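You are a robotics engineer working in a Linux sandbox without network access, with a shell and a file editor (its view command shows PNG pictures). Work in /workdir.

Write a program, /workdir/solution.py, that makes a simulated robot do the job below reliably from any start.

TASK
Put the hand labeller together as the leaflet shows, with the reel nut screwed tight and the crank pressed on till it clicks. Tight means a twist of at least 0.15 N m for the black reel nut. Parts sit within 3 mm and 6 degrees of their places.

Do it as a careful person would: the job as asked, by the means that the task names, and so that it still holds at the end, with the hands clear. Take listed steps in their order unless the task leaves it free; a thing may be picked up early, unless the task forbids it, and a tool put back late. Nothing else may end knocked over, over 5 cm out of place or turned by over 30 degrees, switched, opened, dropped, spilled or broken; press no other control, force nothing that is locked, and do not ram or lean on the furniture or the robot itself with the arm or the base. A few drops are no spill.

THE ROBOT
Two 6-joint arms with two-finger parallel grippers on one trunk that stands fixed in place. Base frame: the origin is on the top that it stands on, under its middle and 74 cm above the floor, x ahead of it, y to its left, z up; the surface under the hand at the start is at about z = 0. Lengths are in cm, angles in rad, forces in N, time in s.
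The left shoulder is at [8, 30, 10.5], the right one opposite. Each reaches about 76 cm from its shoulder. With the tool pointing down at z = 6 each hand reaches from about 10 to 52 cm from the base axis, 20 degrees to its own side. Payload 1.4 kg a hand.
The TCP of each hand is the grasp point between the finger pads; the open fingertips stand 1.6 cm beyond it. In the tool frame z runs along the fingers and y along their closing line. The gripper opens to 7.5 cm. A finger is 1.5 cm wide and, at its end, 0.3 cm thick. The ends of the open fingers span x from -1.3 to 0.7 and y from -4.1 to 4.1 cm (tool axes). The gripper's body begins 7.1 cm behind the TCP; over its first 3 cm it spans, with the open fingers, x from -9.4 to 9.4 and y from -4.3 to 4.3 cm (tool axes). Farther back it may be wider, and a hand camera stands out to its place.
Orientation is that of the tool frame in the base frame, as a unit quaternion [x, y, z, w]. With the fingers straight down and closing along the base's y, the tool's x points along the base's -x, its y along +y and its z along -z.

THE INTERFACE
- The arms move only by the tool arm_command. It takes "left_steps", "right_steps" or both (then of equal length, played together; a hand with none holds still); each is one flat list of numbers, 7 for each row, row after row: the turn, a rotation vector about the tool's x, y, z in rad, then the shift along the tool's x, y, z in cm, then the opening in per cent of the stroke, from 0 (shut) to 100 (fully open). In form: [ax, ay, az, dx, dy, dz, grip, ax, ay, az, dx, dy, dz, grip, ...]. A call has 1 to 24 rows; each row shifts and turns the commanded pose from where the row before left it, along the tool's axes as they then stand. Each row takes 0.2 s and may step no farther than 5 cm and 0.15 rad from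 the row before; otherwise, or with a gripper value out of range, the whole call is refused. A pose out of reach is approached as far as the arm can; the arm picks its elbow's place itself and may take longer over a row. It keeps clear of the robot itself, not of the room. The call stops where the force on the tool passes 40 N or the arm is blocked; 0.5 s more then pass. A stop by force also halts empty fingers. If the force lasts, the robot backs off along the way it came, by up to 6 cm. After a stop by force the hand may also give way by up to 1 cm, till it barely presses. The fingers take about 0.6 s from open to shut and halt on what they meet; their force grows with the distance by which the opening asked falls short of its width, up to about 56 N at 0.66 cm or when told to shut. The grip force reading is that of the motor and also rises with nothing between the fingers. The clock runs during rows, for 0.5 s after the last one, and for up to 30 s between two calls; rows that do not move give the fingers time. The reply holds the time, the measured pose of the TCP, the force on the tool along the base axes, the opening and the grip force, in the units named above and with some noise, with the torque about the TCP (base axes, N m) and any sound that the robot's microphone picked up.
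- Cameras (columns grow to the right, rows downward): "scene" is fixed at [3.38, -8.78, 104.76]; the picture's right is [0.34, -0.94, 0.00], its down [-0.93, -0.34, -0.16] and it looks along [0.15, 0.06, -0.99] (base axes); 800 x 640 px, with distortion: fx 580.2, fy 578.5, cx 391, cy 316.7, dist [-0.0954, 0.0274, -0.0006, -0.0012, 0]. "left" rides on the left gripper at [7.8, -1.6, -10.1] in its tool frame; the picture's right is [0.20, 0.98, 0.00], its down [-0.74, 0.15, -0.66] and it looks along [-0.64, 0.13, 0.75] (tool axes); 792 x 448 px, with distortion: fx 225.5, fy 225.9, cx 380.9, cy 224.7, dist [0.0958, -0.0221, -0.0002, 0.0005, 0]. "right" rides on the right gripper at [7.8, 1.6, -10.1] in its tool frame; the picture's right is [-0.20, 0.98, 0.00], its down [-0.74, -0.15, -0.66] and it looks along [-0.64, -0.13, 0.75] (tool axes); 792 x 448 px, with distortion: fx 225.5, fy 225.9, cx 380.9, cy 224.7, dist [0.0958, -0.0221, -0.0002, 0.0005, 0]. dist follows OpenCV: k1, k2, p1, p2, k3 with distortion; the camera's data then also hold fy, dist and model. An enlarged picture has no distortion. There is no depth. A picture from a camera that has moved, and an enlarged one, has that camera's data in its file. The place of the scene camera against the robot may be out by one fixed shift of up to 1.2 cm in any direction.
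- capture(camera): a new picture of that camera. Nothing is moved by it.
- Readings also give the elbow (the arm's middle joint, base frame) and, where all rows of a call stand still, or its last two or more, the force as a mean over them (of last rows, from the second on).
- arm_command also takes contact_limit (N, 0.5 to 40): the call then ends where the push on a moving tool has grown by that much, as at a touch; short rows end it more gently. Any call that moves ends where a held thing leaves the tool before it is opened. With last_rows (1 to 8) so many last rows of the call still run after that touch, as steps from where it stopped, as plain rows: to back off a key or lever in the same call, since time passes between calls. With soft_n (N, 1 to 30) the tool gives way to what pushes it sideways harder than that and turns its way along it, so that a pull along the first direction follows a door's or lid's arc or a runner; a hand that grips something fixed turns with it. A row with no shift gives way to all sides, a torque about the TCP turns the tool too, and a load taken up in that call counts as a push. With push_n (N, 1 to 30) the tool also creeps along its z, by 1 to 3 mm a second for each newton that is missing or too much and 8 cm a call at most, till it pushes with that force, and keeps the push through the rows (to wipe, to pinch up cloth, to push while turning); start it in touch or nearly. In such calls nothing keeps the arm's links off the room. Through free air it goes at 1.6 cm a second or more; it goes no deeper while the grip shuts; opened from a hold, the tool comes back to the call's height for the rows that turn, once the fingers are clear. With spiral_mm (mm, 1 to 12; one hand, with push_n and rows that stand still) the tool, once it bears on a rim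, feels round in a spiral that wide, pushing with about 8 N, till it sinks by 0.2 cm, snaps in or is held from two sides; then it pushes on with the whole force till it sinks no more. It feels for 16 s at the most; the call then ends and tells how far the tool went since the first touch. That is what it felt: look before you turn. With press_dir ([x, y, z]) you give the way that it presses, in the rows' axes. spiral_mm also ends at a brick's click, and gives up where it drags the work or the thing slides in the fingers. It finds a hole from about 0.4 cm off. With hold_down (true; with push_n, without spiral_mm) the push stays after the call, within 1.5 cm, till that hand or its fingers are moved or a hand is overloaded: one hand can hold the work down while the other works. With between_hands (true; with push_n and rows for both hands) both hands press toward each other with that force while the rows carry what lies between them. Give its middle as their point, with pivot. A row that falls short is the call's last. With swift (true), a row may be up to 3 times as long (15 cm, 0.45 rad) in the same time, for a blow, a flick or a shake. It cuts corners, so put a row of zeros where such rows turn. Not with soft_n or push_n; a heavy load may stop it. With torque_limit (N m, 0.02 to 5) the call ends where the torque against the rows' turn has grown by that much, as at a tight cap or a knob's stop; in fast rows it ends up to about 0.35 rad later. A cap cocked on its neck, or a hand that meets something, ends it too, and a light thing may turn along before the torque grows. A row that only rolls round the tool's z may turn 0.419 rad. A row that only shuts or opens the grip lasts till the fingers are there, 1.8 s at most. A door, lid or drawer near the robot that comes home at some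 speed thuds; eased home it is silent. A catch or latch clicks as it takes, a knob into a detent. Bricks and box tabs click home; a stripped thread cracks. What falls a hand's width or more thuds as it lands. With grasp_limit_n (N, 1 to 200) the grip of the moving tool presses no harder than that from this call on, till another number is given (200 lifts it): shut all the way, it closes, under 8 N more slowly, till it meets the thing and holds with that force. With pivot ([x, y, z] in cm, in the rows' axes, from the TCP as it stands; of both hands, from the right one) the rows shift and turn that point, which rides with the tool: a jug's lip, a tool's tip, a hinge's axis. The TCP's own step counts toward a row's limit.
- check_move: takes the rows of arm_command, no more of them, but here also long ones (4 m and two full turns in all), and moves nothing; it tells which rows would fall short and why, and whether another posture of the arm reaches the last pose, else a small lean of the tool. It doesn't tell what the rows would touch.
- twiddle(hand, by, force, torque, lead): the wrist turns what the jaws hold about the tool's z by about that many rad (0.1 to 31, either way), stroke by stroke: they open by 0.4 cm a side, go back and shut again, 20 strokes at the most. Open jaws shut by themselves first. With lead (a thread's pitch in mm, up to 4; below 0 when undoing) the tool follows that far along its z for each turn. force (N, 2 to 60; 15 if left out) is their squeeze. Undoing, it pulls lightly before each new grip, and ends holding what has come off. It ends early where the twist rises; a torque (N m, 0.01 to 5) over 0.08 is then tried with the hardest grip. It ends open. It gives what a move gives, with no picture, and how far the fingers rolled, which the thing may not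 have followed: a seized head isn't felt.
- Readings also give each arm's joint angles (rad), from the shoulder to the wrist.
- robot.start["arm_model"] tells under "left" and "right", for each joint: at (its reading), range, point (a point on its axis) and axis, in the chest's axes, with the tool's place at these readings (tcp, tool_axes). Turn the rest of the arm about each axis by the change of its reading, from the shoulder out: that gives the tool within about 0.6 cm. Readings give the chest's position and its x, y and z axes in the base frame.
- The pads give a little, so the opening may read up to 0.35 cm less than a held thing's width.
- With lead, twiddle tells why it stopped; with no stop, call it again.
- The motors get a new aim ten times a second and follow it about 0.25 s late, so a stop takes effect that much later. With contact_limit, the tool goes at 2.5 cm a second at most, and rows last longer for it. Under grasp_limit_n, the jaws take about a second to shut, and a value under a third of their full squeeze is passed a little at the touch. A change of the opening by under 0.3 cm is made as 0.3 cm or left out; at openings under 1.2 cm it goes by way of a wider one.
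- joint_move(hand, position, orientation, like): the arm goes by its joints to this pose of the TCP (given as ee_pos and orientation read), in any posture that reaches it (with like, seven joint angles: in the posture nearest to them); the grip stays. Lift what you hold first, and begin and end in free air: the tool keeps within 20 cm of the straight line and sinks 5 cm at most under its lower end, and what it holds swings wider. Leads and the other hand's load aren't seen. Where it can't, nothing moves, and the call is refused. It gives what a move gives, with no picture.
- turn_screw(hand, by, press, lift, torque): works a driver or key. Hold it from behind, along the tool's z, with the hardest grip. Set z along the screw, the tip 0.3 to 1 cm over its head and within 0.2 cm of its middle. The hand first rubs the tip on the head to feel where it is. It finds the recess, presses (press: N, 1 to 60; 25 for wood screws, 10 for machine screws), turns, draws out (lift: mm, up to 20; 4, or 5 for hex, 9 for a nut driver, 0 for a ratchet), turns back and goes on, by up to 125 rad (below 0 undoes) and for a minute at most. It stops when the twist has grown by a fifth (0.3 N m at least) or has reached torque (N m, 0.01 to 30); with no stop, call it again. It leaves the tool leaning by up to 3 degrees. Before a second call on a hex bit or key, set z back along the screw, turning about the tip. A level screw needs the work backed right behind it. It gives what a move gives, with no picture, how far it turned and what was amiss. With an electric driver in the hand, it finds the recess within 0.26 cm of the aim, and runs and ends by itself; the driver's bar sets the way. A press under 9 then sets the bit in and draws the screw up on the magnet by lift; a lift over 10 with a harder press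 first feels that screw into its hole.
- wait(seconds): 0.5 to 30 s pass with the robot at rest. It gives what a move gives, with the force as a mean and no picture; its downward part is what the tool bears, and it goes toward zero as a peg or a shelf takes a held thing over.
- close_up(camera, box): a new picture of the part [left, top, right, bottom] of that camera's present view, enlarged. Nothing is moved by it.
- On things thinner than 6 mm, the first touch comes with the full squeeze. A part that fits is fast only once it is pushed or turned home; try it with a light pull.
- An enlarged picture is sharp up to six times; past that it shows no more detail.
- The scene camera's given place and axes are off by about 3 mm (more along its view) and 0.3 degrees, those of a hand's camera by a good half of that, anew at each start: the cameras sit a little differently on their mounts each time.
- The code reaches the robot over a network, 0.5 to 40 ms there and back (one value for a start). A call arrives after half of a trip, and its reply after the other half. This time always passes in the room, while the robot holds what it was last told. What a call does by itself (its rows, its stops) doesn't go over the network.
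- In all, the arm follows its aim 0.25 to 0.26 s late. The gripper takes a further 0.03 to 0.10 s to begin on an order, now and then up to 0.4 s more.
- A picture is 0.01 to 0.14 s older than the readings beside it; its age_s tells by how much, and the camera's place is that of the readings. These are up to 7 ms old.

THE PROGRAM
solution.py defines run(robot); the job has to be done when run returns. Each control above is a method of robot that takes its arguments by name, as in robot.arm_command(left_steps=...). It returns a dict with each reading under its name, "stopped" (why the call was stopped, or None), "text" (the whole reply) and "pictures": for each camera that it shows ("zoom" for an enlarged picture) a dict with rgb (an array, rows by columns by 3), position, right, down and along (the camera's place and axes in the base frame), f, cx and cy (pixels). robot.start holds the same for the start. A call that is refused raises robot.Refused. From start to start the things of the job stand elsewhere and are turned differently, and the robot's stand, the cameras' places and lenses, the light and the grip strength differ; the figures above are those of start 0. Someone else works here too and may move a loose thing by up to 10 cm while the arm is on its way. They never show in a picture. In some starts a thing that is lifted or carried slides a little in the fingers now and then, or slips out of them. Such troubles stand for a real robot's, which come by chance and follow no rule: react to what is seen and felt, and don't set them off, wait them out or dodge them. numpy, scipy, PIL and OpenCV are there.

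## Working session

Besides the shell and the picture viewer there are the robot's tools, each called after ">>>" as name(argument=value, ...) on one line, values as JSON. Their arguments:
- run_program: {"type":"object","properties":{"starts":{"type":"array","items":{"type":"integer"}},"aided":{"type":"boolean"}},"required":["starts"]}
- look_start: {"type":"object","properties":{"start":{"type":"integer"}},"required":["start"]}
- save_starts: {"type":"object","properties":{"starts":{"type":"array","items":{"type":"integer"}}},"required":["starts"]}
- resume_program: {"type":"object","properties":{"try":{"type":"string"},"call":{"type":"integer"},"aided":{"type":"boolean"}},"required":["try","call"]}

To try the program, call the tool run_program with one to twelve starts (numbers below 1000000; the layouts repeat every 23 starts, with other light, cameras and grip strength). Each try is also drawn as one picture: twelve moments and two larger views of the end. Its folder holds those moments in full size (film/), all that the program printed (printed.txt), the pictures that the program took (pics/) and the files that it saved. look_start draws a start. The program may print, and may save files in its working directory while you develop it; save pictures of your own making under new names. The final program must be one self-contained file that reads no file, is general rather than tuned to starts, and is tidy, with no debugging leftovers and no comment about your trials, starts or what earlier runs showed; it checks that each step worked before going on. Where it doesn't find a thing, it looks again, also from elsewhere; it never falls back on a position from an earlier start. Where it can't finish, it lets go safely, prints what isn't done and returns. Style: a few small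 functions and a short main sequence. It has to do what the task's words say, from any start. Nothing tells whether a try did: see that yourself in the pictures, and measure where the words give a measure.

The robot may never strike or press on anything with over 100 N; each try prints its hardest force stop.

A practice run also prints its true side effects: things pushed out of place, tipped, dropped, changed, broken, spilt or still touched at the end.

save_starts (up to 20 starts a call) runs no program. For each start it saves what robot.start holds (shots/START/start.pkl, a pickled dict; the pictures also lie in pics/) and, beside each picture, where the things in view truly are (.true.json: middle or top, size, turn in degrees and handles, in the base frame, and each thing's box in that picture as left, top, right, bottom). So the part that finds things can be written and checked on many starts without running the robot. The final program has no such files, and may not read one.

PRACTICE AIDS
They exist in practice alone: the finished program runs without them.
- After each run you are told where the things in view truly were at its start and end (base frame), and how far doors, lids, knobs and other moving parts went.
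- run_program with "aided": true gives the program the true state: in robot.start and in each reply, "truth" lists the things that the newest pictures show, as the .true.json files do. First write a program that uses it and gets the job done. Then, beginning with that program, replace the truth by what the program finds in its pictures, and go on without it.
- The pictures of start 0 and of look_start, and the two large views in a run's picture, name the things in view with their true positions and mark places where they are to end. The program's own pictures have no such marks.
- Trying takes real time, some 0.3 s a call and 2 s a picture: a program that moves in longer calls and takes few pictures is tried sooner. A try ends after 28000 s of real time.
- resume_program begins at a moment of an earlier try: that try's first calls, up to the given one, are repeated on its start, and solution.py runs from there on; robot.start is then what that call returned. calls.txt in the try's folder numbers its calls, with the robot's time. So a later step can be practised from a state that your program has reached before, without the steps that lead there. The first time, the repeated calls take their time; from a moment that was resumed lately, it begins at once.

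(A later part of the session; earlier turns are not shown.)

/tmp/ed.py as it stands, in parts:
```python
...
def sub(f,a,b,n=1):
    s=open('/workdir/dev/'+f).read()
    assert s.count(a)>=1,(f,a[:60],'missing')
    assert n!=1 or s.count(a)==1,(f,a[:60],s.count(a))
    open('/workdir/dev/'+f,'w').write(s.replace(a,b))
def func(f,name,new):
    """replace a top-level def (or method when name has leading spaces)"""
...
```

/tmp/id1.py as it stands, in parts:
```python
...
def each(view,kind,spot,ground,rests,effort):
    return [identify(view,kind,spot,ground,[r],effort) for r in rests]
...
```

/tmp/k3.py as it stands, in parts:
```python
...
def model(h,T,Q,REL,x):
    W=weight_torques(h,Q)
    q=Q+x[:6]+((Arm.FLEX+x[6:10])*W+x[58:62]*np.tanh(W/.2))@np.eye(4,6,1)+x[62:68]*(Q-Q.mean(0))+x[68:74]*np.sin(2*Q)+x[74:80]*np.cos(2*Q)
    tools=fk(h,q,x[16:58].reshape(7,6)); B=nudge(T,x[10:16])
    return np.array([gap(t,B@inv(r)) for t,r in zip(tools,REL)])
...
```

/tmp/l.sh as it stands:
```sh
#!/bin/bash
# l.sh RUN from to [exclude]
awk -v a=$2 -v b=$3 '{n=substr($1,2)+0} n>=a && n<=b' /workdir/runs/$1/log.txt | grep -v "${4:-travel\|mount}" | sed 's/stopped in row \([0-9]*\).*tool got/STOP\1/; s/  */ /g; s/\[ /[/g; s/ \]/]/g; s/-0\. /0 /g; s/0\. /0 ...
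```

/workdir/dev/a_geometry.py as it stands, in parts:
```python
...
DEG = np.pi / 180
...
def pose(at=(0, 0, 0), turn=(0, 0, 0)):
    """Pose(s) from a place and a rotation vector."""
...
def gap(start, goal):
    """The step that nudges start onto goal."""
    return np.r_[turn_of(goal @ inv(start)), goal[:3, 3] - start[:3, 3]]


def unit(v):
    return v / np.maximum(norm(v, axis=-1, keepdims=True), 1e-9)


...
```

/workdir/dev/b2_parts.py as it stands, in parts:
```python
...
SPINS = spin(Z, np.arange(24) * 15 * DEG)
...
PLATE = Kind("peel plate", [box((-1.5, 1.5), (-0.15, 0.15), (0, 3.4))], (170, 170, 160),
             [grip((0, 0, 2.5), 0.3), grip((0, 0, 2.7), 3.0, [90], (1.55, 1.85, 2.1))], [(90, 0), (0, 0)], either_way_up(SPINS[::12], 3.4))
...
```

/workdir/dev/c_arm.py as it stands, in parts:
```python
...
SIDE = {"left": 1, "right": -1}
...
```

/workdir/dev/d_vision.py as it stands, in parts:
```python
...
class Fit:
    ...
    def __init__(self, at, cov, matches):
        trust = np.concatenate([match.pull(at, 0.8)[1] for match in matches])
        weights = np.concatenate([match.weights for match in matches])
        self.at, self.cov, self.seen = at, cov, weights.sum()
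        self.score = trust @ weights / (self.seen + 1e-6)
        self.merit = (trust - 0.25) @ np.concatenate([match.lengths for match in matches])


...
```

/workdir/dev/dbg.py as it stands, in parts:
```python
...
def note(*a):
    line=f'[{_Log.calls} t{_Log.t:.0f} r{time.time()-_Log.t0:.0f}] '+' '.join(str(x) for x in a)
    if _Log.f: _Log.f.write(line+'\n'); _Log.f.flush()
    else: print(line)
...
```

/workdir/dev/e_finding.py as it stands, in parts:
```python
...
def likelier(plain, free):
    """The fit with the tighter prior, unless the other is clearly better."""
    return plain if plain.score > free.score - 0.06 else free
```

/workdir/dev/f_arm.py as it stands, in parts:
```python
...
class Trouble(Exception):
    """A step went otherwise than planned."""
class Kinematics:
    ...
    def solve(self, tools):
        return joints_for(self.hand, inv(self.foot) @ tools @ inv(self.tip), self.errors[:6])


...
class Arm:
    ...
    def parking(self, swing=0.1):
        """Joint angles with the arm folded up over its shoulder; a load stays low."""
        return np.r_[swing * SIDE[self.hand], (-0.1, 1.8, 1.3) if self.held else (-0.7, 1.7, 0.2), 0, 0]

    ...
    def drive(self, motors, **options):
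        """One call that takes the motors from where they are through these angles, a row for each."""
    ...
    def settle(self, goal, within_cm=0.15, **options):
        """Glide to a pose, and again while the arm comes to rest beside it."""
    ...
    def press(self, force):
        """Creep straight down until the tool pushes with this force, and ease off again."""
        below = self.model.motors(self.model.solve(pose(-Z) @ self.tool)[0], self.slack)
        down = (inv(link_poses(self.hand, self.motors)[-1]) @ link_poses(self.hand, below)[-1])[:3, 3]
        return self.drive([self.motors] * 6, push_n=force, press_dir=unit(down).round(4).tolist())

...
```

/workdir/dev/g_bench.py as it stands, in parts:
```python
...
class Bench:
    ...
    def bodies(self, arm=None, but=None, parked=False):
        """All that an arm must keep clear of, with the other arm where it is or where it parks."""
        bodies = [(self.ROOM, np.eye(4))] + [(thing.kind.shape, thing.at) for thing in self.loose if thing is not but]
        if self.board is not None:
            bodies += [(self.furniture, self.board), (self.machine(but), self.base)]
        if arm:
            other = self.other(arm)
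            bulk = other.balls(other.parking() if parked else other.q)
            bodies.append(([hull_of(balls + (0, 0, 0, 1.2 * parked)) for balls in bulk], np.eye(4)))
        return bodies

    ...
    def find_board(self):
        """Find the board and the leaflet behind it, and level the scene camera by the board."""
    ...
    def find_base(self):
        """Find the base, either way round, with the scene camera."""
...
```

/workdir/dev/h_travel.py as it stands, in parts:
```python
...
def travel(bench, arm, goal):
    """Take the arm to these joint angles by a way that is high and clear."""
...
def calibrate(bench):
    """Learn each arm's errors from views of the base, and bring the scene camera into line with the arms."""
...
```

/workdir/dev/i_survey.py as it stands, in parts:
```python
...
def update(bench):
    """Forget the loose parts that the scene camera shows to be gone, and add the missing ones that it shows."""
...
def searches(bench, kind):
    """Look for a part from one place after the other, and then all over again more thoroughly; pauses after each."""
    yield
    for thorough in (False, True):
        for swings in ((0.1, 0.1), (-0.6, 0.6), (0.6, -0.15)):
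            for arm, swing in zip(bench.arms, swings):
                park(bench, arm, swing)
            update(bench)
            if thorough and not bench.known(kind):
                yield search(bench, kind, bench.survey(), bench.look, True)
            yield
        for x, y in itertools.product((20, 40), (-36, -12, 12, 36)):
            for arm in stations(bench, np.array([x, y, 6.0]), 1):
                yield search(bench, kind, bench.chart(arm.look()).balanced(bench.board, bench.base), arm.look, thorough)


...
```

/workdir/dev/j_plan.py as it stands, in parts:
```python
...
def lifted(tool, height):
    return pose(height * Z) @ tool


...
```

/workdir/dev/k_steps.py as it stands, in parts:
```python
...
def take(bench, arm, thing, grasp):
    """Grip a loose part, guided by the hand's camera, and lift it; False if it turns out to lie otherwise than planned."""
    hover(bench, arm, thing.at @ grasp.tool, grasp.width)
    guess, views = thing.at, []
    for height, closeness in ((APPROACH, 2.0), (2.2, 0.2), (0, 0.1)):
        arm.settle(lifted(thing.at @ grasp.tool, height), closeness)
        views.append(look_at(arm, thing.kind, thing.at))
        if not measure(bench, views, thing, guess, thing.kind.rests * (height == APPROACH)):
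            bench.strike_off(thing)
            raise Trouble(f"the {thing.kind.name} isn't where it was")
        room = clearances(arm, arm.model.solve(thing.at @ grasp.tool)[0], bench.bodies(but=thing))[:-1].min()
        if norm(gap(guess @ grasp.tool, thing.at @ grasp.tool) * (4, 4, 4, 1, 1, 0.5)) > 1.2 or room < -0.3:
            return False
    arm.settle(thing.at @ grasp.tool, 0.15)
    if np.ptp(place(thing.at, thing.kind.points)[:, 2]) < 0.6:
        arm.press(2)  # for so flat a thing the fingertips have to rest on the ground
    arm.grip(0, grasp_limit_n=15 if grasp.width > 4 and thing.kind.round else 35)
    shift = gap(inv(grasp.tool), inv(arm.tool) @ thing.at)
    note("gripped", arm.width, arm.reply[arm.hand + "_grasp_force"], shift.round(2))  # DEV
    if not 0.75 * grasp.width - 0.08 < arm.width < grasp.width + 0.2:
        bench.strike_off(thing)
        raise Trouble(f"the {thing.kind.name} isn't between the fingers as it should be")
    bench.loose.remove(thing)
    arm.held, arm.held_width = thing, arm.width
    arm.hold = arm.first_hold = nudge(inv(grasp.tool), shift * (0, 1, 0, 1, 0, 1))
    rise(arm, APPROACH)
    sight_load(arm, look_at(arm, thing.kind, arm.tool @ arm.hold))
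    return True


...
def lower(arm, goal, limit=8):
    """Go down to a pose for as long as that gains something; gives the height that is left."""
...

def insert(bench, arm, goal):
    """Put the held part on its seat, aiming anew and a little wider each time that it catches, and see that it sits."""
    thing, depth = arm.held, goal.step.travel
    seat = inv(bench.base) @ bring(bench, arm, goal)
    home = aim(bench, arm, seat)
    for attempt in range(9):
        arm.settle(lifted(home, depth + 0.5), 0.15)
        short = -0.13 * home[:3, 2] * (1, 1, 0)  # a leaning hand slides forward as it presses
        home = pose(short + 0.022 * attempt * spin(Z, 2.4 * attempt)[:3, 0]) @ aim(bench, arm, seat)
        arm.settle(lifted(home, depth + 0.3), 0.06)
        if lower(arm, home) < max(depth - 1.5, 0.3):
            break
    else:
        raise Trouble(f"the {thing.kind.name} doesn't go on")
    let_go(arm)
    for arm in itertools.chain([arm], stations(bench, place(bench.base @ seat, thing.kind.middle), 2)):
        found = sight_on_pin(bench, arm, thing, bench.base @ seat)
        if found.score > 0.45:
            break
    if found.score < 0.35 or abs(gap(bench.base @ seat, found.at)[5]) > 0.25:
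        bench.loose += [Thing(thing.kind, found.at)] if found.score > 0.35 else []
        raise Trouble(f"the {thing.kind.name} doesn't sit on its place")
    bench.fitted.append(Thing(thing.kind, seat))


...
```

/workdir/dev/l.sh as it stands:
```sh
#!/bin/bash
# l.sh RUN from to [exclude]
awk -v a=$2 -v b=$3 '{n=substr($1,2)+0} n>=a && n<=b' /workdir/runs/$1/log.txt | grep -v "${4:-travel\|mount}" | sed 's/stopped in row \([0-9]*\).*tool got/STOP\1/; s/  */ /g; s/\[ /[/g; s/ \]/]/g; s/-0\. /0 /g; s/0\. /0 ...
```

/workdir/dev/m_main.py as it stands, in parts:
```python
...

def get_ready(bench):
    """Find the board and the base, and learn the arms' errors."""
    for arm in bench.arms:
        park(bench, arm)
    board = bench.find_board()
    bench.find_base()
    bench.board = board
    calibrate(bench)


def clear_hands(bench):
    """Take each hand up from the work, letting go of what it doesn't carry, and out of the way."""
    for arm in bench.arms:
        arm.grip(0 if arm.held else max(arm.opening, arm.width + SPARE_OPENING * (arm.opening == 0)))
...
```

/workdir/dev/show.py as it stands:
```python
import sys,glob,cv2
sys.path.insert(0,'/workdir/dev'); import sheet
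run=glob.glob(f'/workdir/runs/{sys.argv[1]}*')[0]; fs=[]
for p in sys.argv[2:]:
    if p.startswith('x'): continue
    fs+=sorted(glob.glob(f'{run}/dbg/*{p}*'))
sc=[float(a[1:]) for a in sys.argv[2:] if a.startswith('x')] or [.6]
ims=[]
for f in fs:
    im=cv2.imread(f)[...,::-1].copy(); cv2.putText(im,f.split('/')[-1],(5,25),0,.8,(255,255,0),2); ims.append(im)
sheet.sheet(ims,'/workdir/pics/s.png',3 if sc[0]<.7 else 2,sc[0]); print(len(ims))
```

```bash
cd /workdir && /tmp/l.sh 032_start16 72 404 "travel\|  spot\| spot\|search.*None\|sight\|load" 150 | cut -c1-150 | head -70; /tmp/l.sh 032_start16 470 600 "travel\| spot\|search.*None\|sight\|load" 150 | cut -c1-150
```

```text
[72 t76] measure blue spool flat 0.18 free 0.79 seen 135 [45.26 -34.61 0.72] free-flat [0 0.3 0 -0.11 0.1 0.68] 
[72 t76] measure blue spool flat 0.18 free 0.78 seen 135 [45.26 -34.61 0.72] free-flat [-0.01 0.29 0 -0.17 0.07 0.7] 
[91 t85] search white roller 0.62 [10.38 2.54 0.2] [-0.1 0.1 -5.5] 
[96 t85] plan white roller cost 1.1 right lean 10 grip 1.8 seat tilt 10
[100 t99] measure white roller flat 0.74 free 0.74 seen 92 [10.56 2.5 0.03] free-flat [0 0 0 0 0 0.01] 
[100 t99] measure white roller flat 0.75 free 0.75 seen 95 [10.56 2.49 0.04] free-flat [0 0 0 0 0 0.01] 
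[102 t102] measure white roller flat 0.64 free 0.66 seen 108 [10.58 2.59 0.05] free-flat [0 0 0 -0.01 -0.02 0.03] 
[105 t104] measure white roller flat 0.77 free 0.77 seen 120 [10.59 2.62 0.07] free-flat [0 0 0 0 0 0.] 
[106 t106] gripped 1.66 31.8 [0 0 0 -0.08 0 -0.11]
[118 t117] down 8 False [0 0 0 0.03 -0.05 -0.03] [-0.1, 0.9, 5.9]
[121 t119] on pin white roller 0.84 [0 0 0 -0.03 -0.03 0.13] 
[154 t132] search crank 0.40 [29.56 -37.05 1.39] [22.5 -118.5 -121.7] 
[164 t150] measure crank flat 0.24 free 0.22 seen 116 [29.7 -36.94 1.16] free-flat [0.18 0 0.02 0.06 0.2 -0.03] 
[164 t150] measure crank flat 0.20 free 0.57 seen 99 [29.64 -36.83 0.83] free-flat [0.45 0.01 -0.04 -0.17 -0.07 -0.45] 
[164 t150] OTHER REST
[178 t179] search white roller 0.76 [12.02 15.87 1.1] [68.8 68.1 66.4] 
[223 t179] plan white roller cost 8.8 left lean 45 grip 1.8 seat tilt 47
[227 t198] measure white roller flat 0.77 free 0.76 seen 85 [14.85 15.49 0.83] free-flat [-0.03 0 0 0.01 0 -0.01] 
[227 t198] measure white roller flat 0.77 free 0.76 seen 101 [12.06 15.61 0.84] free-flat [0.04 0 0 0 0 0.] 
[229 t201] measure white roller flat 0.78 free 0.78 seen 89 [14.88 15.5 0.81] free-flat [-0.03 0 0 0.01 0 -0.] 
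[235 t205] measure white roller flat 0.22 free 0.22 seen 92 [14.87 15.52 0.79] free-flat [-0.03 0 0 0.01 0 -0.01] 
[235 t205] TROUBLE the white roller isn't where it was
[242 t215] base [28.05 -2.02 1.11] [-0.1 -0.2 -89.9] 0.47
[290 t233] search label roll 0.46 [16.84 31.61 3.44] [79. -4.2 5.3] 
[296 t233] search white roller 0.77 [14.82 15.76 1.12] [68.4 -71.3 -70.9] 
[302 t252] measure label roll flat 0.05 free 0.08 seen 91 [16.47 31.32 3.7] free-flat [-0.22 -0.09 0.17 0.13 0.47 -0.19] 
[302 t252] measure label roll flat 0.27 free 0.51 seen 89 [18.61 30.64 3.27] free-flat [0.07 0.01 0 -0.01 0.21 -0.41] 
[302 t252] OTHER REST
[308 t268] measure white roller flat 0.65 free 0.65 seen 68 [15.15 15.61 0.94] free-flat [0 0 0 0.01 0 0.01] 
[308 t268] measure white roller flat 0.64 free 0.65 seen 63 [12.36 15.73 0.95] free-flat [0.01 0 0 0 0 0.] 
[363 t268] plan white roller cost 12.2 left lean 94 grip 1.8 HALT [30 22.4 1.7] [90 0 0.] tilt 4
[365 t302] measure white roller flat 0.81 free 0.81 seen 95 [15.04 15.51 0.91] free-flat [0 0 0 0 0 -0.] 
[365 t302] measure white roller flat 0.78 free 0.78 seen 95 [15.04 15.51 0.91] free-flat [0 0 0 0 0 -0.] 
[367 t304] measure white roller flat 0.78 free 0.79 seen 107 [15.03 15.49 0.93] free-flat [0 0 0 0 0 -0.] 
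[369 t306] measure white roller flat 0.79 free 0.79 seen 113 [15.06 15.51 0.91] free-flat [0 0 0 0 0 -0.] 
[370 t308] gripped 1.7 31.3 [0 0 0.01 -0.09 0.02 -0.07]
[376 t316] down 6 True [0.01 0 -0.01 0 0 0.06] [0.1, -0.1, 0.6]
[379 t319] plan white roller cost 4.3 left lean 59 grip 1.8 seat tilt 31
[382 t326] measure white roller flat 0.86 free 0.86 seen 64 [30.04 19.61 1.74] free-flat [0 0 0 0 0 0.01] 
[382 t326] measure white roller flat 0.86 free 0.86 seen 65 [30.04 19.61 1.73] free-flat [0 0 0 0 0 0.01] 
[384 t328] measure white roller flat 0.84 free 0.84 seen 68 [30.05 19.57 1.73] free-flat [0 0 0 0 0 0.] 
[387 t331] measure white roller flat 0.79 free 0.79 seen 68 [30.05 19.58 1.71] free-flat [0 0 0 0 0 -0.] 
[388 t332] gripped 1.73 30.9 [0 -0.01 0 -0.03 0.02 -0.04]
[401 t347] down 8 False [-0.01 -0.01 0 0.01 -0.05 0.03] [-0.7, 0.6, 4.2]
[404 t350] on pin white roller 0.76 [0 -0.01 0 -0.05 -0.03 0.04] 
[404 t350] plan orange nest cost 3.5 left lean 0 grip 4.4 seat tilt 0
[476 t443] down 8 False [0 0 0 -0.1 -0.02 0.05] [1.4, -0.2, 4.7]
[479 t446] on pin grey hub 0.73 [0 0 0 -0.05 -0.05 0.12] 
[481 t446] plan label roll cost 4.4 right lean 38 grip 5.8 seat tilt 58
[485 t458] measure label roll flat 0.08 free 0.10 seen 168 [18.45 30.4 3.7] free-flat [0.1 0.01 -0.01 0.05 0.31 -0.17] 
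[485 t458] measure label roll flat 0.14 free 0.15 seen 80 [20.62 27.49 3.73] free-flat [-0.02 -0.01 -0.04 0.08 0 0.01] 
[485 t458] OTHER REST
[485 t458] TROUBLE the label roll isn't where it was
[493 t469] base [28.05 -2.03 1.11] [0 -0.2 -89.9] 0.43
[498 t469] search label roll 0.38 [39.24 29.52 3.86] [-3. 137.5 113.6] 
[506 t481] measure label roll flat 0.07 free 0.06 seen 168 [39.55 29.7 3.71] free-flat [-0.38 -0.04 0 -0.61 0.43 -0.] 
[506 t481] measure label roll flat 0.05 free 0.05 seen 137 [39.92 28.59 0.78] free-flat [0 0.73 0 -0.54 0.87 2.22] 
[548 t513] search label roll 0.77 [41.88 8.05 0.41] [0 -0.1 -1.4] 
[553 t527] measure label roll flat 0.75 free 0.75 seen 162 [41.41 7.92 0.93] free-flat [0 0 0 0 0 -0.] 
[553 t527] measure label roll flat 0.76 free 0.76 seen 162 [41.41 7.91 0.93] free-flat [0 0 0 0 0 0.] 
[553 t527] plan label roll cost 1.4 left lean 10 grip 5.8 seat tilt 10
[555 t534] measure label roll flat 0.79 free 0.79 seen 210 [41.38 7.84 0.87] free-flat [0 0 0 0 0 0.] 
[555 t534] measure label roll flat 0.79 free 0.79 seen 210 [41.38 7.84 0.87] free-flat [0 0 0 0 0 0.] 
[557 t537] measure label roll flat 0.77 free 0.77 seen 211 [41.4 7.9 0.82] free-flat [0 0 0 0 0 0.] 
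[560 t539] measure label roll flat 0.75 free 0.75 seen 211 [41.35 7.85 0.82] free-flat [0 0 0 0 0 0.] 
[561 t542] gripped 5.73 14.4 [0 0 0 0.15 -0.12 -0.04]
[573 t553] down 8 True [-0.01 -0.01 0 0.03 -0.01 0.11] [-1.0, 0.8, -1.6]
[574 t555] down 8 True [0 0 0 0.04 0 0.11] [-0.1, 0.0, 1.7]
[577 t557] on pin label roll 0.79 [0 0 0 0.07 0.03 0.12] 
[577 t557] plan red cover cost 1.7 left lean 10 grip 2.4 seat tilt 10
[579 t560] measure red cover flat 0.79 free 0.79 seen 175 [25.53 29.37 0.87] free-flat [0 0 0 0 0 -0.] 
[579 t560] measure red cover flat 0.80 free 0.80 seen 174 [25.53 29.37 0.87] free-flat [0 0 0 0 0 0.] 
[581 t563] measure red cover flat 0.04 free 0.04 seen 167 [25.55 29.37 0.88] free-flat [0 0 0 -0.01 0 -0.] 
[581 t563] TROUBLE the red cover isn't where it was
[588 t571] base [28.05 -2.03 1.11] [0 -0.2 -89.9] 0.4
[590 t571] search red cover 0.81 [23.72 24.71 0.42] [-0.2 -0.2 5.9] 
[594 t571] plan red cover cost 1.7 left lean 10 grip 2.4 seat tilt 10
[596 t577] measure red cover flat 0.81 free 0.80 seen 174 [23.61 24.7 0.87] free-flat [0 0 0 0 0 0.] 
[596 t577] measure red cover flat 0.81 free 0.80 seen 175 [23.61 24.7 0.87] free-flat [0 0 0 0 0 0.] 
[598 t579] measure red cover flat 0.80 free 0.80 seen 166 [23.64 24.75 0.88] free-flat [0 0 0 0 0 0.] 
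```

```bash
cd /workdir && grep -n "cover" runs/032_start14/log.txt | head -12 | cut -c1-170; python3 dev/summ.py 027 x | grep plate;  python3 dev/summ.py 029 x | grep plate; python3 dev/summ.py 025 x | grep plate; python3 dev/summ.py 022 x | grep plate
```

```text
30:[36 t60 r49]   spot red cover [17.25 17.5 ] score 0.83 merit 44 rating 0.83 tilt 173 
31:[36 t60 r49] search red cover 0.83 [17.05 17.48  1.74] [-178.9  -10.7  -11.1] 
158:[219 t258 r279] TROUBLE the red cover can't be taken where it lies
163:[231 t276 r295] measure red cover flat 0.40 free 0.71 seen 139 [17.48 17.28  0.92] free-flat [ 0.   -0.15 -0.   -0.01 -0.02 -0.31] 
164:[231 t276 r295] measure red cover flat 0.39 free 0.80 seen 182 [17.46 17.25  0.55] free-flat [-0.   -0.13  0.    0.22  0.07  0.25] 
166:[231 t276 r296] plan red cover cost 1.6 right lean 20 grip 2.4 seat tilt 23
169:[236 t292 r305] measure red cover flat 0.24 free 0.70 seen 176 [17.67 17.26  0.69] free-flat [ 0.01 -0.14  0.   -0.05 -0.25  0.65] 
170:[236 t292 r305] measure red cover flat 0.23 free 0.70 seen 179 [17.67 17.27  0.68] free-flat [ 0.01 -0.14  0.   -0.05 -0.24  0.63] 
171:[239 t295 r308] measure red cover flat 0.18 free 0.65 seen 181 [17.56 17.25  0.7 ] free-flat [ 0.01 -0.14  0.   -0.07 -0.29  0.63] 
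172:[242 t298 r311] measure red cover flat 0.23 free 0.65 seen 183 [17.58 17.29  0.71] free-flat [ 0.01 -0.13  0.   -0.02 -0.2   0.63] 
181:[257 t313 r329] on pin red cover 0.72 [ 0.   -0.   -0.   -0.03 -0.01  0.11] 
  137 plate 1.6r l10...dd.dd.dd.dd.dd.dd.D.65
  208 plate 1.8r l0FF.dd.D.74
  137 plate 2.0l l20F..D.74
  564 plate 1.4l l10F..d.78
  184 plate 1.4r l0...D.70
  132 plate 2.5r l30.F.d.74
  129 plate 1.6r l20...dD.62
  163 plate 1.7r l0..FD.75
  141 plate 1.6l l20F..dd.D.76
  203 plate 1.8r l0F..dD.32 [230 the peel plate doesn't sit on its place]
  253 plate 3.4r l38 [260 the peel plate isn't where it was] [514 the peel plate isn't to be found]
  733 plate 1.1r l0 [741 the peel plate isn't where it was] [973 the peel plate isn't to be found]
  1170 plate 1.2r l0F..dd.D.68
  166 plate 2.3r l30.F.D.62
  216 plate 1.4l l10 [220 the peel plate isn't where it was]
  441 plate 1.4r l10 [446 the peel plate isn't where it was]
  650 plate 3.5l l10
  652 plate 16.3l l10 [656 the peel plate isn't where it was]
  913 plate 19.8l l94 HALT [921 the peel plate isn't between the fingers as it sho] [1162 the peel plate isn't to be found]
  1172 plate 2.2r l30F..dd.dd.dD.58
  141 plate 2.2r l20...dd.dd.dd.dd.dd.dd.dd.dd.D.64
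  117 plate 2.0r l20...dd.D.62
  178 plate 2.3r l30...D.59
```

```bash
cd /workdir && /tmp/l.sh 031_start7 181 365 "travel\| spot\|search.*None\|sight\|base" 170 | cut -c1-175 | head -70
```

```text
[181 t232] TROUBLE dropped the peel plate
[190 t240] plate 0.45 [0.8 -0.01 0.] [0 -0.2 0.] err[4.05 -2.73 1.5] tilt 90
[190 t240] changed 0.8168865669388573
[198 t240] search peel plate 0.57 [37.54 5.46 1.24] [95.4 -3.1 7.2] err[0.42 -0.23 0.08] tilt 90
[198 t240] TROUBLE the peel plate can't be taken where it lies
[210 t257] measure peel plate flat 0.33 free 0.38 seen 68 [37.47 5.56 0.93] free-flat [0.11 -0.03 0.01 0 0.01 0.04] err[0.32 -0.14 -0.07] tilt 90
[210 t257] measure peel plate flat 0.62 free 0.61 seen 39 [35.62 4.01 0.91] free-flat [0 0 0 0 0 0.01] err[0.12 0.06 -0.09] tilt 90
[210 t257] OTHER REST
[246 t257] plan peel plate cost 19.7 left lean 110 grip 3.0 HALT [37.3 27. 0.95] [69.3 69.3 69.3] tilt 20
[248 t297] measure peel plate flat 0.84 free 0.85 seen 44 [35.72 4.03 0.85] free-flat [0 0.02 0 0.05 0 0.01] err[0.21 0.07 -0.16] tilt 90
[248 t297] measure peel plate flat 0.84 free 0.85 seen 44 [35.72 4.03 0.85] free-flat [0.01 0.03 0 0.06 0 0.03] err[0.22 0.07 -0.16] tilt 90
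[250 t300] measure peel plate flat 0.84 free 0.85 seen 45 [35.75 4.01 0.83] free-flat [0 0.01 0 0.03 0 0.01] err[0.25 0.05 -0.17] tilt 90
[252 t302] measure peel plate flat 0.82 free 0.82 seen 43 [35.77 4.03 0.85] free-flat [0 0 0 0.01 0 -0.02] err[0.27 0.07 -0.15] tilt 90
[254 t306] gripped 2.89 33.6 [0 0 0 -0.03 0.08 -0.16]
[256 t308] load plain 0.79 free 0.79 seen 87 w 2.89 plain [0 0 0 -0.02 -0.01 0.03] free [0 0 0 -0.02 0 0.04] err[0.23 -0.01 -0.04] tilt 90
[258 t311] load plain 0.68 free 0.67 seen 87 w 2.89 plain [0 0 0 -0.02 -0.01 0.03] free [0 0 0 -0.03 -0.01 0.05] err[0.14 0.01 -0.04] tilt 90
[260 t314] down 6 True [0 0 -0.01 -0.06 -0.02 -0.06] [2.9, -0.7, 2.8]
[263 t317] plan peel plate cost 8.3 left lean 52 grip 3.0 seat tilt 38
[265 t321] measure peel plate flat 0.81 free 0.81 seen 79 [40.63 27. 0.91] free-flat [0 0 0 0.02 0 -0.01] err[0.13 0.12 -0.11] tilt 90
[265 t321] measure peel plate flat 0.82 free 0.82 seen 92 [37.22 27.04 0.88] free-flat [0 0 0 0.02 0 -0.01] err[0.12 0.12 -0.11] tilt 90
[267 t324] measure peel plate flat 0.84 free 0.84 seen 66 [40.62 27.01 0.92] free-flat [0 0 0 0.01 0 -0.] err[0.12 0.13 -0.1] tilt 90
[269 t326] measure peel plate flat 0.84 free 0.84 seen 20 [40.64 26.97 0.94] free-flat [0 0 0 0.01 0 -0.] err[0.14 0.09 -0.08] tilt 90
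[271 t330] gripped 0.0 24.2 [0 0 0 0.15 -0.03 0.11]
[271 t330] TROUBLE the peel plate isn't between the fingers as it should be
[280 t339] plate 0.35 [0.05 -0.74 -0.04] [1.2 0.1 0.1] err[1.68 -24.89 1.45] tilt 90
[280 t339] changed 0.8013732974311703
[288 t339] search peel plate 0.67 [41.01 27.13 0.36] [68.1 -69. -70.9] err[0.51 0.26 -0.61] tilt 90
[293 t354] measure peel plate flat 0.47 free 0.59 seen 72 [40.95 26.74 0.33] free-flat [-0.01 -0.02 0 0.25 -0.09 -0.46] err[0.45 -0.12 -0.67] tilt 90
[293 t354] measure peel plate flat 0.52 free 0.58 seen 72 [37.55 26.82 0.35] free-flat [-0.01 -0.02 0 0.19 -0.07 -0.39] err[0.45 -0.12 -0.65] tilt 90
[299 t354] plan peel plate cost 28.6 left lean 94 grip 3.0 HALT [31.2 34.8 0.95] [41.8 -100.8 -100.8] tilt 4
[301 t384] measure peel plate flat 0.52 free 0.63 seen 82 [37.38 27.03 0.59] free-flat [0 0 0 0.03 0.03 -0.24] err[0.28 0.1 -0.42] tilt 90
[301 t384] measure peel plate flat 0.55 free 0.57 seen 77 [40.7 26.94 0.8] free-flat [-0.02 -0.08 -0.01 0.07 0 0.06] err[0.2 0.07 -0.2] tilt 90
[303 t387] measure peel plate flat 0.72 free 0.68 seen 92 [37.3 27. 0.78] free-flat [0 0 0 0.11 0.03 -0.17] err[0.2 0.06 -0.22] tilt 90
[305 t389] measure peel plate flat 0.66 free 0.73 seen 99 [37.34 27.04 0.62] free-flat [0 -0.02 0 0.06 0.03 -0.14] err[0.24 0.1 -0.34] tilt 90
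[308 t394] gripped 2.89 32.1 [0 0 -0.01 -0.13 0 -0.36]
[310 t396] load plain 0.36 free 0.67 seen 80 w 2.88 plain [0 0.01 0 0.04 0.01 0.06] free [-0.01 -0.15 0 -0.01 0.01 0.62] err[0.28 0.13 -0.16] tilt 77
[312 t399] load plain 0.66 free 0.62 seen 89 w 2.88 plain [0 0 0 -0.01 -0.01 0.02] free [0 -0.03 0 0.03 -0.01 0.05] err[0.24 -0.04 -0.28] tilt 87
[314 t402] down 6 False [0 0 0 0.08 0.03 -0.15] [0.2, 0.6, 2.8]
[317 t404] plan peel plate cost 8.3 left lean 52 grip 3.0 seat tilt 38
[320 t414] measure peel plate flat 0.53 free 0.86 seen 111 [31.06 34.89 0.47] free-flat [-0.01 -0.02 0 0.01 0 -0.42] err[-0.05 0.09 -0.56] tilt 90
[320 t414] measure peel plate flat 0.52 free 0.86 seen 92 [31.06 34.89 0.47] free-flat [-0.01 -0.02 0 0.02 0 -0.4] err[-0.04 0.09 -0.58] tilt 90
[323 t414] plan peel plate cost 20.2 left lean 94 grip 3.0 HALT [37.3 30 0.95] [69.3 69.3 69.3] tilt 5
[326 t427] measure peel plate flat 0.70 free 0.75 seen 120 [28.8 37.36 0.92] free-flat [-0.03 -0.03 0 0.13 -0.08 -0.39] err[0.1 0.15 -0.09] tilt 90
[326 t427] measure peel plate flat 0.70 free 0.75 seen 122 [28.8 37.36 0.92] free-flat [-0.02 -0.02 0 0.1 -0.03 -0.26] err[0.1 0.15 -0.08] tilt 90
[328 t430] measure peel plate flat 0.67 free 0.78 seen 106 [28.91 37.28 0.59] free-flat [-0.03 -0.01 0 0.14 -0.08 -0.36] err[0.2 0.07 -0.37] tilt 90
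[331 t432] measure peel plate flat 0.70 free 0.64 seen 119 [28.77 37.31 0.97] free-flat [-0.03 -0.02 0 0.17 -0.11 -0.34] err[0.07 0.11 -0.05] tilt 90
[335 t439] gripped 0.0 20.3 [0 -0.01 0 -0.19 -0.05 -0.22]
[335 t439] TROUBLE the peel plate isn't between the fingers as it should be
[344 t448] plate 0.46 [0.05 -0.78 -0.05] [0.6 0.1 0.2] err[10.66 -33.99 1.45] tilt 90
[344 t448] changed 0.8296940770942013
[345 t448] search peel plate 0.74 [28.95 37.49 0.42] [83.9 36.5 33.] err[0.34 0.28 -0.58] tilt 90
[350 t461] measure peel plate flat 0.76 free 0.81 seen 69 [28.71 37.37 0.66] free-flat [0.02 -0.01 0 0.01 0.01 -0.12] err[0.1 0.15 -0.34] tilt 90
[350 t461] measure peel plate flat 0.77 free 0.81 seen 68 [31.09 34.93 0.7] free-flat [0 -0.03 0 0 0 -0.01] err[0.1 0.15 -0.33] tilt 90
[352 t461] plan peel plate cost 19.9 left lean 82 grip 3.0 HALT [37.3 27. 0.95] [69.3 69.3 69.3] tilt 8
[355 t493] measure peel plate flat 0.63 free 0.66 seen 116 [31.14 34.92 0.9] free-flat [0.01 -0.01 0 0.02 -0.02 -0.04] err[0.14 0.13 -0.1] tilt 90
[355 t493] measure peel plate flat 0.64 free 0.66 seen 126 [28.75 37.35 0.91] free-flat [0.01 -0.01 0 0.03 -0.02 -0.05] err[0.14 0.14 -0.09] tilt 90
[357 t496] measure peel plate flat 0.75 free 0.66 seen 103 [31.1 34.91 0.93] free-flat [0.01 -0.01 0 0.02 -0.02 -0.03] err[0.11 0.12 -0.06] tilt 90
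[359 t498] measure peel plate flat 0.78 free 0.74 seen 101 [31.12 34.87 0.95] free-flat [0.01 -0.01 0 0.01 -0.01 -0.02] err[0.12 0.09 -0.05] tilt 90
[361 t502] gripped 0.0 20.1 [0 0 0 -0.18 -0.05 -0.29]
[361 t502] TROUBLE the peel plate isn't between the fingers as it should be
```

```bash
cd /workdir && /tmp/l.sh 031_start3 180 240 "travel\|search.*None\|sight\|base" 170 | cut -c1-175 | head -50; ls runs/031_start3/dbg | sed -n '/01[89]/p;/02[01]/p' | tr '\n' ' '
```

```text
[180 t223] TROUBLE dropped the peel plate
[189 t231] plate 0.38 [-0.56 -0.18 -0.02] [0.3 -0.4 -0.2] err[4.68 -1.55 0.68] tilt 56
[189 t231] changed 0.8678544381661111
[190 t231] spot peel plate [41.5 -5.5] score 0.55 merit 12 rating 0.55 tilt 89 err[0.55 -0.17 -1.03] tilt 56
[191 t231] spot peel plate [21.5 6.25] score 0.54 merit 4 rating 0.14 tilt 9 err[-21.84 12.14 0.63] tilt 56
[192 t231] spot peel plate [30.25 -14.25] score 0.29 merit 5 rating 0.15 tilt 6 err[-12.16 -8.42 2.22] tilt 56
[193 t231] spot peel plate [33.25 -2.75] score 0.27 merit -0 rating 0.00 tilt 6 err[-9.99 2.56 2.2] tilt 56
[194 t231] spot peel plate [30.25 -8.5] score 0.23 merit 1 rating 0.03 tilt 4 err[-12.59 -1.78 2.23] tilt 56
[195 t231] spot peel plate [29.75 2.] score 0.18 merit -1 rating 0.00 tilt 4 err[-12.76 7.83 2.22] tilt 56
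[196 t231] spot peel plate [29.75 -53.25] score 0.19 merit -2 rating 0.00 tilt 87 err[-10.32 -49.35 -1.52] tilt 56
[197 t231] spot peel plate [22. 3.] score 0.40 merit 2 rating 0.08 tilt 90 err[-19.95 8.21 -0.84] tilt 56
[197 t231] search peel plate 0.55 [41.73 -7.29 1.4] [-25.9 -112.2 -113.1] err[0.32 -0.09 -0.39] tilt 56
[197 t231] TROUBLE the peel plate can't be taken where it lies
[208 t245] measure peel plate flat 0.47 free 0.60 seen 36 [41.51 -7.01 1.57] free-flat [-0.05 0.52 -0.05 0.16 -0.05 0.66] err[0.17 0.19 -0.34] tilt 56
[208 t245] measure peel plate flat 0.50 free 0.80 seen 65 [40.07 -5.28 2.64] free-flat [0 0.6 0 0.64 0.1 1.69] err[0.07 0.23 -0.13] tilt 56
[208 t245] OTHER REST
[208 t245] plan peel plate cost 7.6 left lean 30 grip 3.0 seat tilt 25
[211 t273] measure peel plate flat 0.68 free 0.63 seen 25 [42.84 -5.41 0.93] free-flat [0 0.61 0 0.21 0 -0.26] err[-0.26 0.08 -0.87] tilt 56
[211 t273] measure peel plate flat 0.16 free 0.47 seen 69 [38.86 -5.45 0.68] free-flat [-0.02 -0.01 -0.03 -0.32 -0.02 -1.65] err[-2.56 0.08 0.58] tilt 56
[211 t273] OTHER REST
[211 t273] plan peel plate cost 1.8 right lean 10 grip 0.3 seat tilt 9
[214 t284] measure peel plate flat 0.24 free 0.24 seen 75 [39.57 -5.48 2.32] free-flat [-0.01 0.08 0.01 -0.31 0 -1.55] err[-1.83 0.02 2.22] tilt 56
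[214 t284] measure peel plate flat 0.20 free 0.34 seen 84 [39.51 -5.18 2.57] free-flat [-0.07 0.33 -0.04 0.01 -0.4 1.61] err[-0.31 0.01 0.25] tilt 56
[214 t284] OTHER REST
[215 t284] plan peel plate cost 9.9 right lean 59 grip 3.0 seat tilt 15
[217 t291] measure peel plate flat 0.45 free 0.36 seen 37 [42.83 -5.49 0.95] free-flat [-0.07 0.37 -0.09 -0.28 0 0.31] err[-0.27 0.01 -0.85] tilt 56
[217 t291] measure peel plate flat 0.22 free 0.49 seen 65 [38.88 -4.95 0.59] free-flat [0.01 0.11 0.01 -0.22 -0.17 -1.73] err[-2.34 0.55 0.48] tilt 56
[217 t291] OTHER REST
[217 t291] plan peel plate cost 3.2 right lean 20 grip 0.3 seat tilt 21
[219 t297] measure peel plate flat 0.17 free 0.21 seen 71 [39.76 -5.05 2.29] free-flat [0.03 0.15 0 -0.43 -0.03 -1.75] err[-1.64 0.45 2.19] tilt 56
[219 t297] measure peel plate flat 0.21 free 0.26 seen 93 [38.62 -4.91 2.32] free-flat [0.05 -0.03 0 0.07 0.13 0.26] err[-2.78 0.59 2.22] tilt 56
[219 t297] TROUBLE the peel plate isn't where it was
[228 t307] plate 0.41 [-0.56 -0.17 -0.02] [0.3 -0.5 -0.] err[4.68 -1.55 0.68] tilt 56
[228 t307] changed 0.8658305015832274
[229 t307] spot peel plate [41.5 -5.5] score 0.57 merit 11 rating 0.57 tilt 91 err[0.47 -0.15 -0.81] tilt 56
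[230 t307] spot peel plate [21.5 6.25] score 0.56 merit 4 rating 0.15 tilt 9 err[-21.84 11.79 0.63] tilt 56
[231 t307] spot peel plate [30.25 -14.25] score 0.31 merit 4 rating 0.14 tilt 89 err[-12.19 -7.64 0.69] tilt 56
[232 t307] spot peel plate [33.25 -2.75] score 0.28 merit -1 rating 0.00 tilt 2 err[-10.15 2.68 2.19] tilt 56
[233 t307] spot peel plate [30.25 -8.5] score 0.29 merit 2 rating 0.06 tilt 89 err[-11.31 -1.91 0.73] tilt 56
[234 t307] spot peel plate [8.5 -48.5] score 0.19 merit -0 rating 0.00 tilt 87 err[-32.74 -44.55 -1.55] tilt 56
[235 t307] spot peel plate [29.75 1.25] score 0.20 merit -1 rating 0.00 tilt 92 err[-12.57 7.76 0.6] tilt 56
[236 t307] spot peel plate [21.5 2.75] score 0.39 merit 3 rating 0.09 tilt 3 err[-21.99 7.73 0.67] tilt 56
[236 t307] search peel plate 0.57 [41.71 -3.92 1.44] [88.9 20.9 -20.1] err[0.32 -0.12 -0.38] tilt 56
[236 t307] TROUBLE the peel plate can't be taken where it lies
0018_base0.jpg 0189_plate0.jpg 0190_find0.jpg 0208_measure0.jpg 0211_measure0.jpg 0214_measure0.jpg 0217_measure0.jpg 0219_measure0.jpg 
```

```bash
cd /workdir && python3 dev/show.py 031_start3 0190_find 0208_me 0211_me 0214_me 0217_me 0219_me x.66
```

```text
6
```

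View /workdir/pics/s.png

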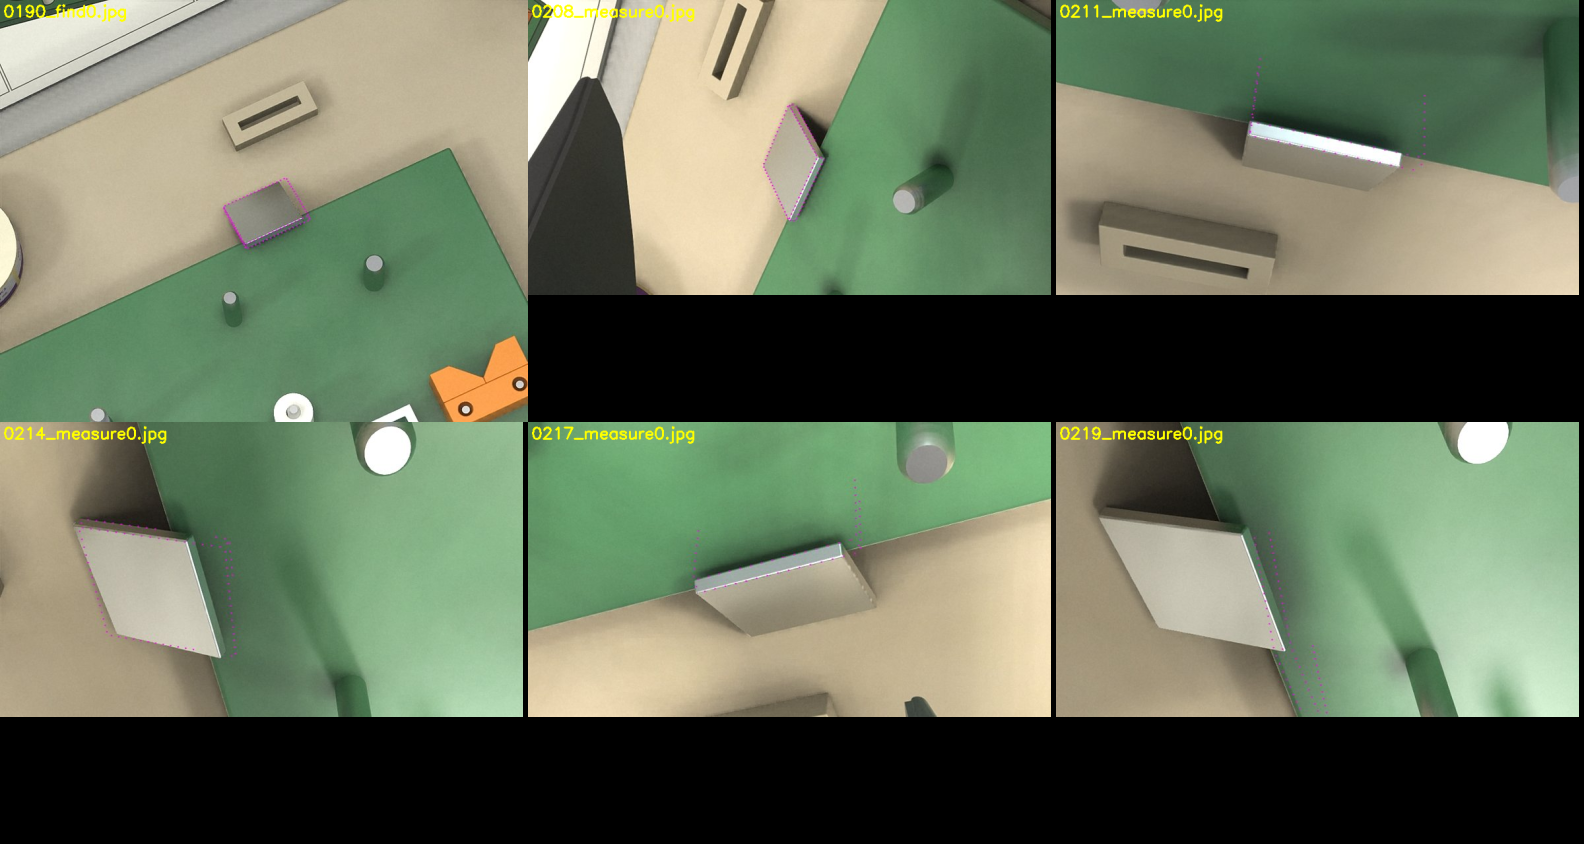

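```bash
cd /workdir && cp -r dev /tmp/dev_032 && cat > /tmp/e1.py <<'E'
exec(open('/workdir/dev/ed.py').read())
# parking by visibility
func('f_arm.py','    parking','''
    def parkings(self):
        """Joint angles with the arm folded away over its shoulder, the usual ones first; a load stays low."""
        if self.held:
            ways = [(swing, -0.1, 1.8, 1.3) for swing in (0.1, -0.4, 0.4)]
        else:
            ways = [(swing, *fold) for fold in ((-0.7, 1.7, 0.2), (-1.35, 2.75, 0)) for swing in (0.1, -0.6, 0.6)]
            ways += [(swing, 0.3, 1.4, 1.15) for swing in (0.2, -0.4)]
        return np.pad(ways, ((0, 0), (0, 2))) * (SIDE[self.hand], 1, 1, 1, 1, 1)
''')
sub('g_bench.py','other.parking() if parked','other.parkings()[0] if parked')
func('h_travel.py','park','''
def park(bench, arm, choice=0):
    """Take the arm out of the other's way."""
    if np.abs(arm.q - arm.parkings()[choice]).max() > 0.15:
        travel(bench, arm, arm.parkings()[choice])


def clear_views(bench, count):
    """Park the arms in so many ways, each showing the scene camera most of what it has seen least; pauses after each."""
    points = np.array([(x, y, 1.5) for x in range(8, 53, 2) for y in range(-46, 47, 2) if x > 20 or abs(y) < 22])
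    eye, wanted = bench.camera[:3, 3], 1.0 + 3 * (norm(points - 31 * X, axis=1) < 18)
    for _ in range(count):
        for arm in bench.arms:
            balls = np.concatenate(arm.balls(arm.parkings()), 1)[:, :, None]
            hidden = (norm(np.cross(balls[..., :3] - eye, unit(points - eye)), axis=-1) < balls[..., 3]).any(1)
            choice = np.argmin(hidden @ wanted / wanted.sum() + 0.01 * (np.arange(len(hidden)) > 0))
            note("park", arm.hand, choice, hidden.mean(1).round(2))  # DEV
            park(bench, arm, choice)
            wanted *= 1 + 30 * hidden[choice]
        yield
''')
sub('i_survey.py','''        for swings in ((0.1, 0.1), (-0.6, 0.6), (0.6, -0.15)):
            for arm, swing in zip(bench.arms, swings):
                park(bench, arm, swing)
            update(bench)
''','''        for _ in clear_views(bench, 3):
            update(bench)
''')
func('m_main.py','get_ready','''
def get_ready(bench):
    """Find the board and the base, and learn the arms' errors."""
    for _ in clear_views(bench, 3):
        with contextlib.suppress(Trouble):
            board = bench.find_board()
            bench.find_base()
            bench.board = board
            break
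    else:
        raise Trouble("the labeller isn't to be seen")
    calibrate(bench)
''')
sub('m_main.py','''    for arm in bench.arms:
        park(bench, arm)


def persist''','''    next(clear_views(bench, 1))


def persist''')
# merit-based choice
sub('d_vision.py','''        self.at, self.cov, self.seen = at, cov, weights.sum()
''','''        lengths = np.concatenate([match.lengths for match in matches])
        self.at, self.cov, self.seen, self.length = at, cov, weights.sum(), lengths.sum()
''')
sub('d_vision.py','(trust - 0.25) @ np.concatenate([match.lengths for match in matches])','(trust - 0.25) @ lengths')
sub('e_finding.py','return plain if plain.score > free.score - 0.06 else free','return plain if plain.merit > free.merit - 0.06 * free.length else free')
# plate corner first
sub('k_steps.py','''def insert(bench, arm, goal):''','''def corner_first(arm, home, slot, depth):
    """Dip a corner of the held plate into its slot, dragging it to and fro across that, and right it at the slot's end."""
    moves = [(-0.3, 0, 0.3, 12), (-0.3, 0, -0.45, 12), (-0.3, 0.3, -0.45, 12), (-0.3, 0, -0.45, 12), (-0.3, -0.3, -0.45, 12),
             (-0.3, 0, -0.45, 12), (0.2, 0, -0.45, 12), (0.2, 0, -0.45, 6), (0.15, 0, -0.45, 0), (0, 0, -0.5, 0)]
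    corners = [slot @ SPINS[half] @ pose(1.5 * X) for half in (0, 12)]
    ways = [np.array([corner @ pose((along, across, depth + height), tilt * DEG * Y) @ inv(corner) @ home
                      for along, across, height, tilt in moves]) for corner in corners]
    way = max(ways, key=lambda way: arm.model.solve(way)[1].min())
    arm.settle(way[0], 0.08)
    motors = arm.model.motors(arm.model.solve(way)[0], arm.slack)
    arm.drive(np.stack([(motors[:-1] + motors[1:]) / 2, motors[1:]], 1).reshape(-1, 6))
    note("corner", gap(way[-1], arm.tool).round(2), arm.reply[arm.hand + "_force"])  # DEV


def insert(bench, arm, goal):''')
sub('k_steps.py','''        arm.settle(lifted(home, depth + 0.3), 0.06)
''','''        if thing.kind is PLATE:
            corner_first(arm, home, home @ arm.hold @ inv(seat) @ goal.step.seat, depth)
        else:
            arm.settle(lifted(home, depth + 0.3), 0.06)
''')
sub('k_steps.py','''        arm.press(2)  # for so flat a thing the fingertips have to rest on the ground
''','''        lower(arm, lifted(arm.tool, -1), 6)  # for so flat a thing the fingertips have to rest on the ground
        arm.press(2)
''')
E
python3 /tmp/e1.py && grep -n "parking\|park(" dev/[a-z]_*.py
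```

```text
dev/f_arm.py:85:    def parkings(self):
dev/g_bench.py:63:            bulk = other.balls(other.parkings()[0] if parked else other.q)
dev/h_travel.py:57:def park(bench, arm, choice=0):
dev/h_travel.py:59:    if np.abs(arm.q - arm.parkings()[choice]).max() > 0.15:
dev/h_travel.py:60:        travel(bench, arm, arm.parkings()[choice])
dev/h_travel.py:69:            balls = np.concatenate(arm.balls(arm.parkings()), 1)[:, :, None]
dev/h_travel.py:73:            park(bench, arm, choice)
dev/h_travel.py:100:    park(bench, bench.other(arm))
dev/h_travel.py:122:        park(bench, arm)
dev/k_steps.py:31:    park(bench, bench.other(arm))
```

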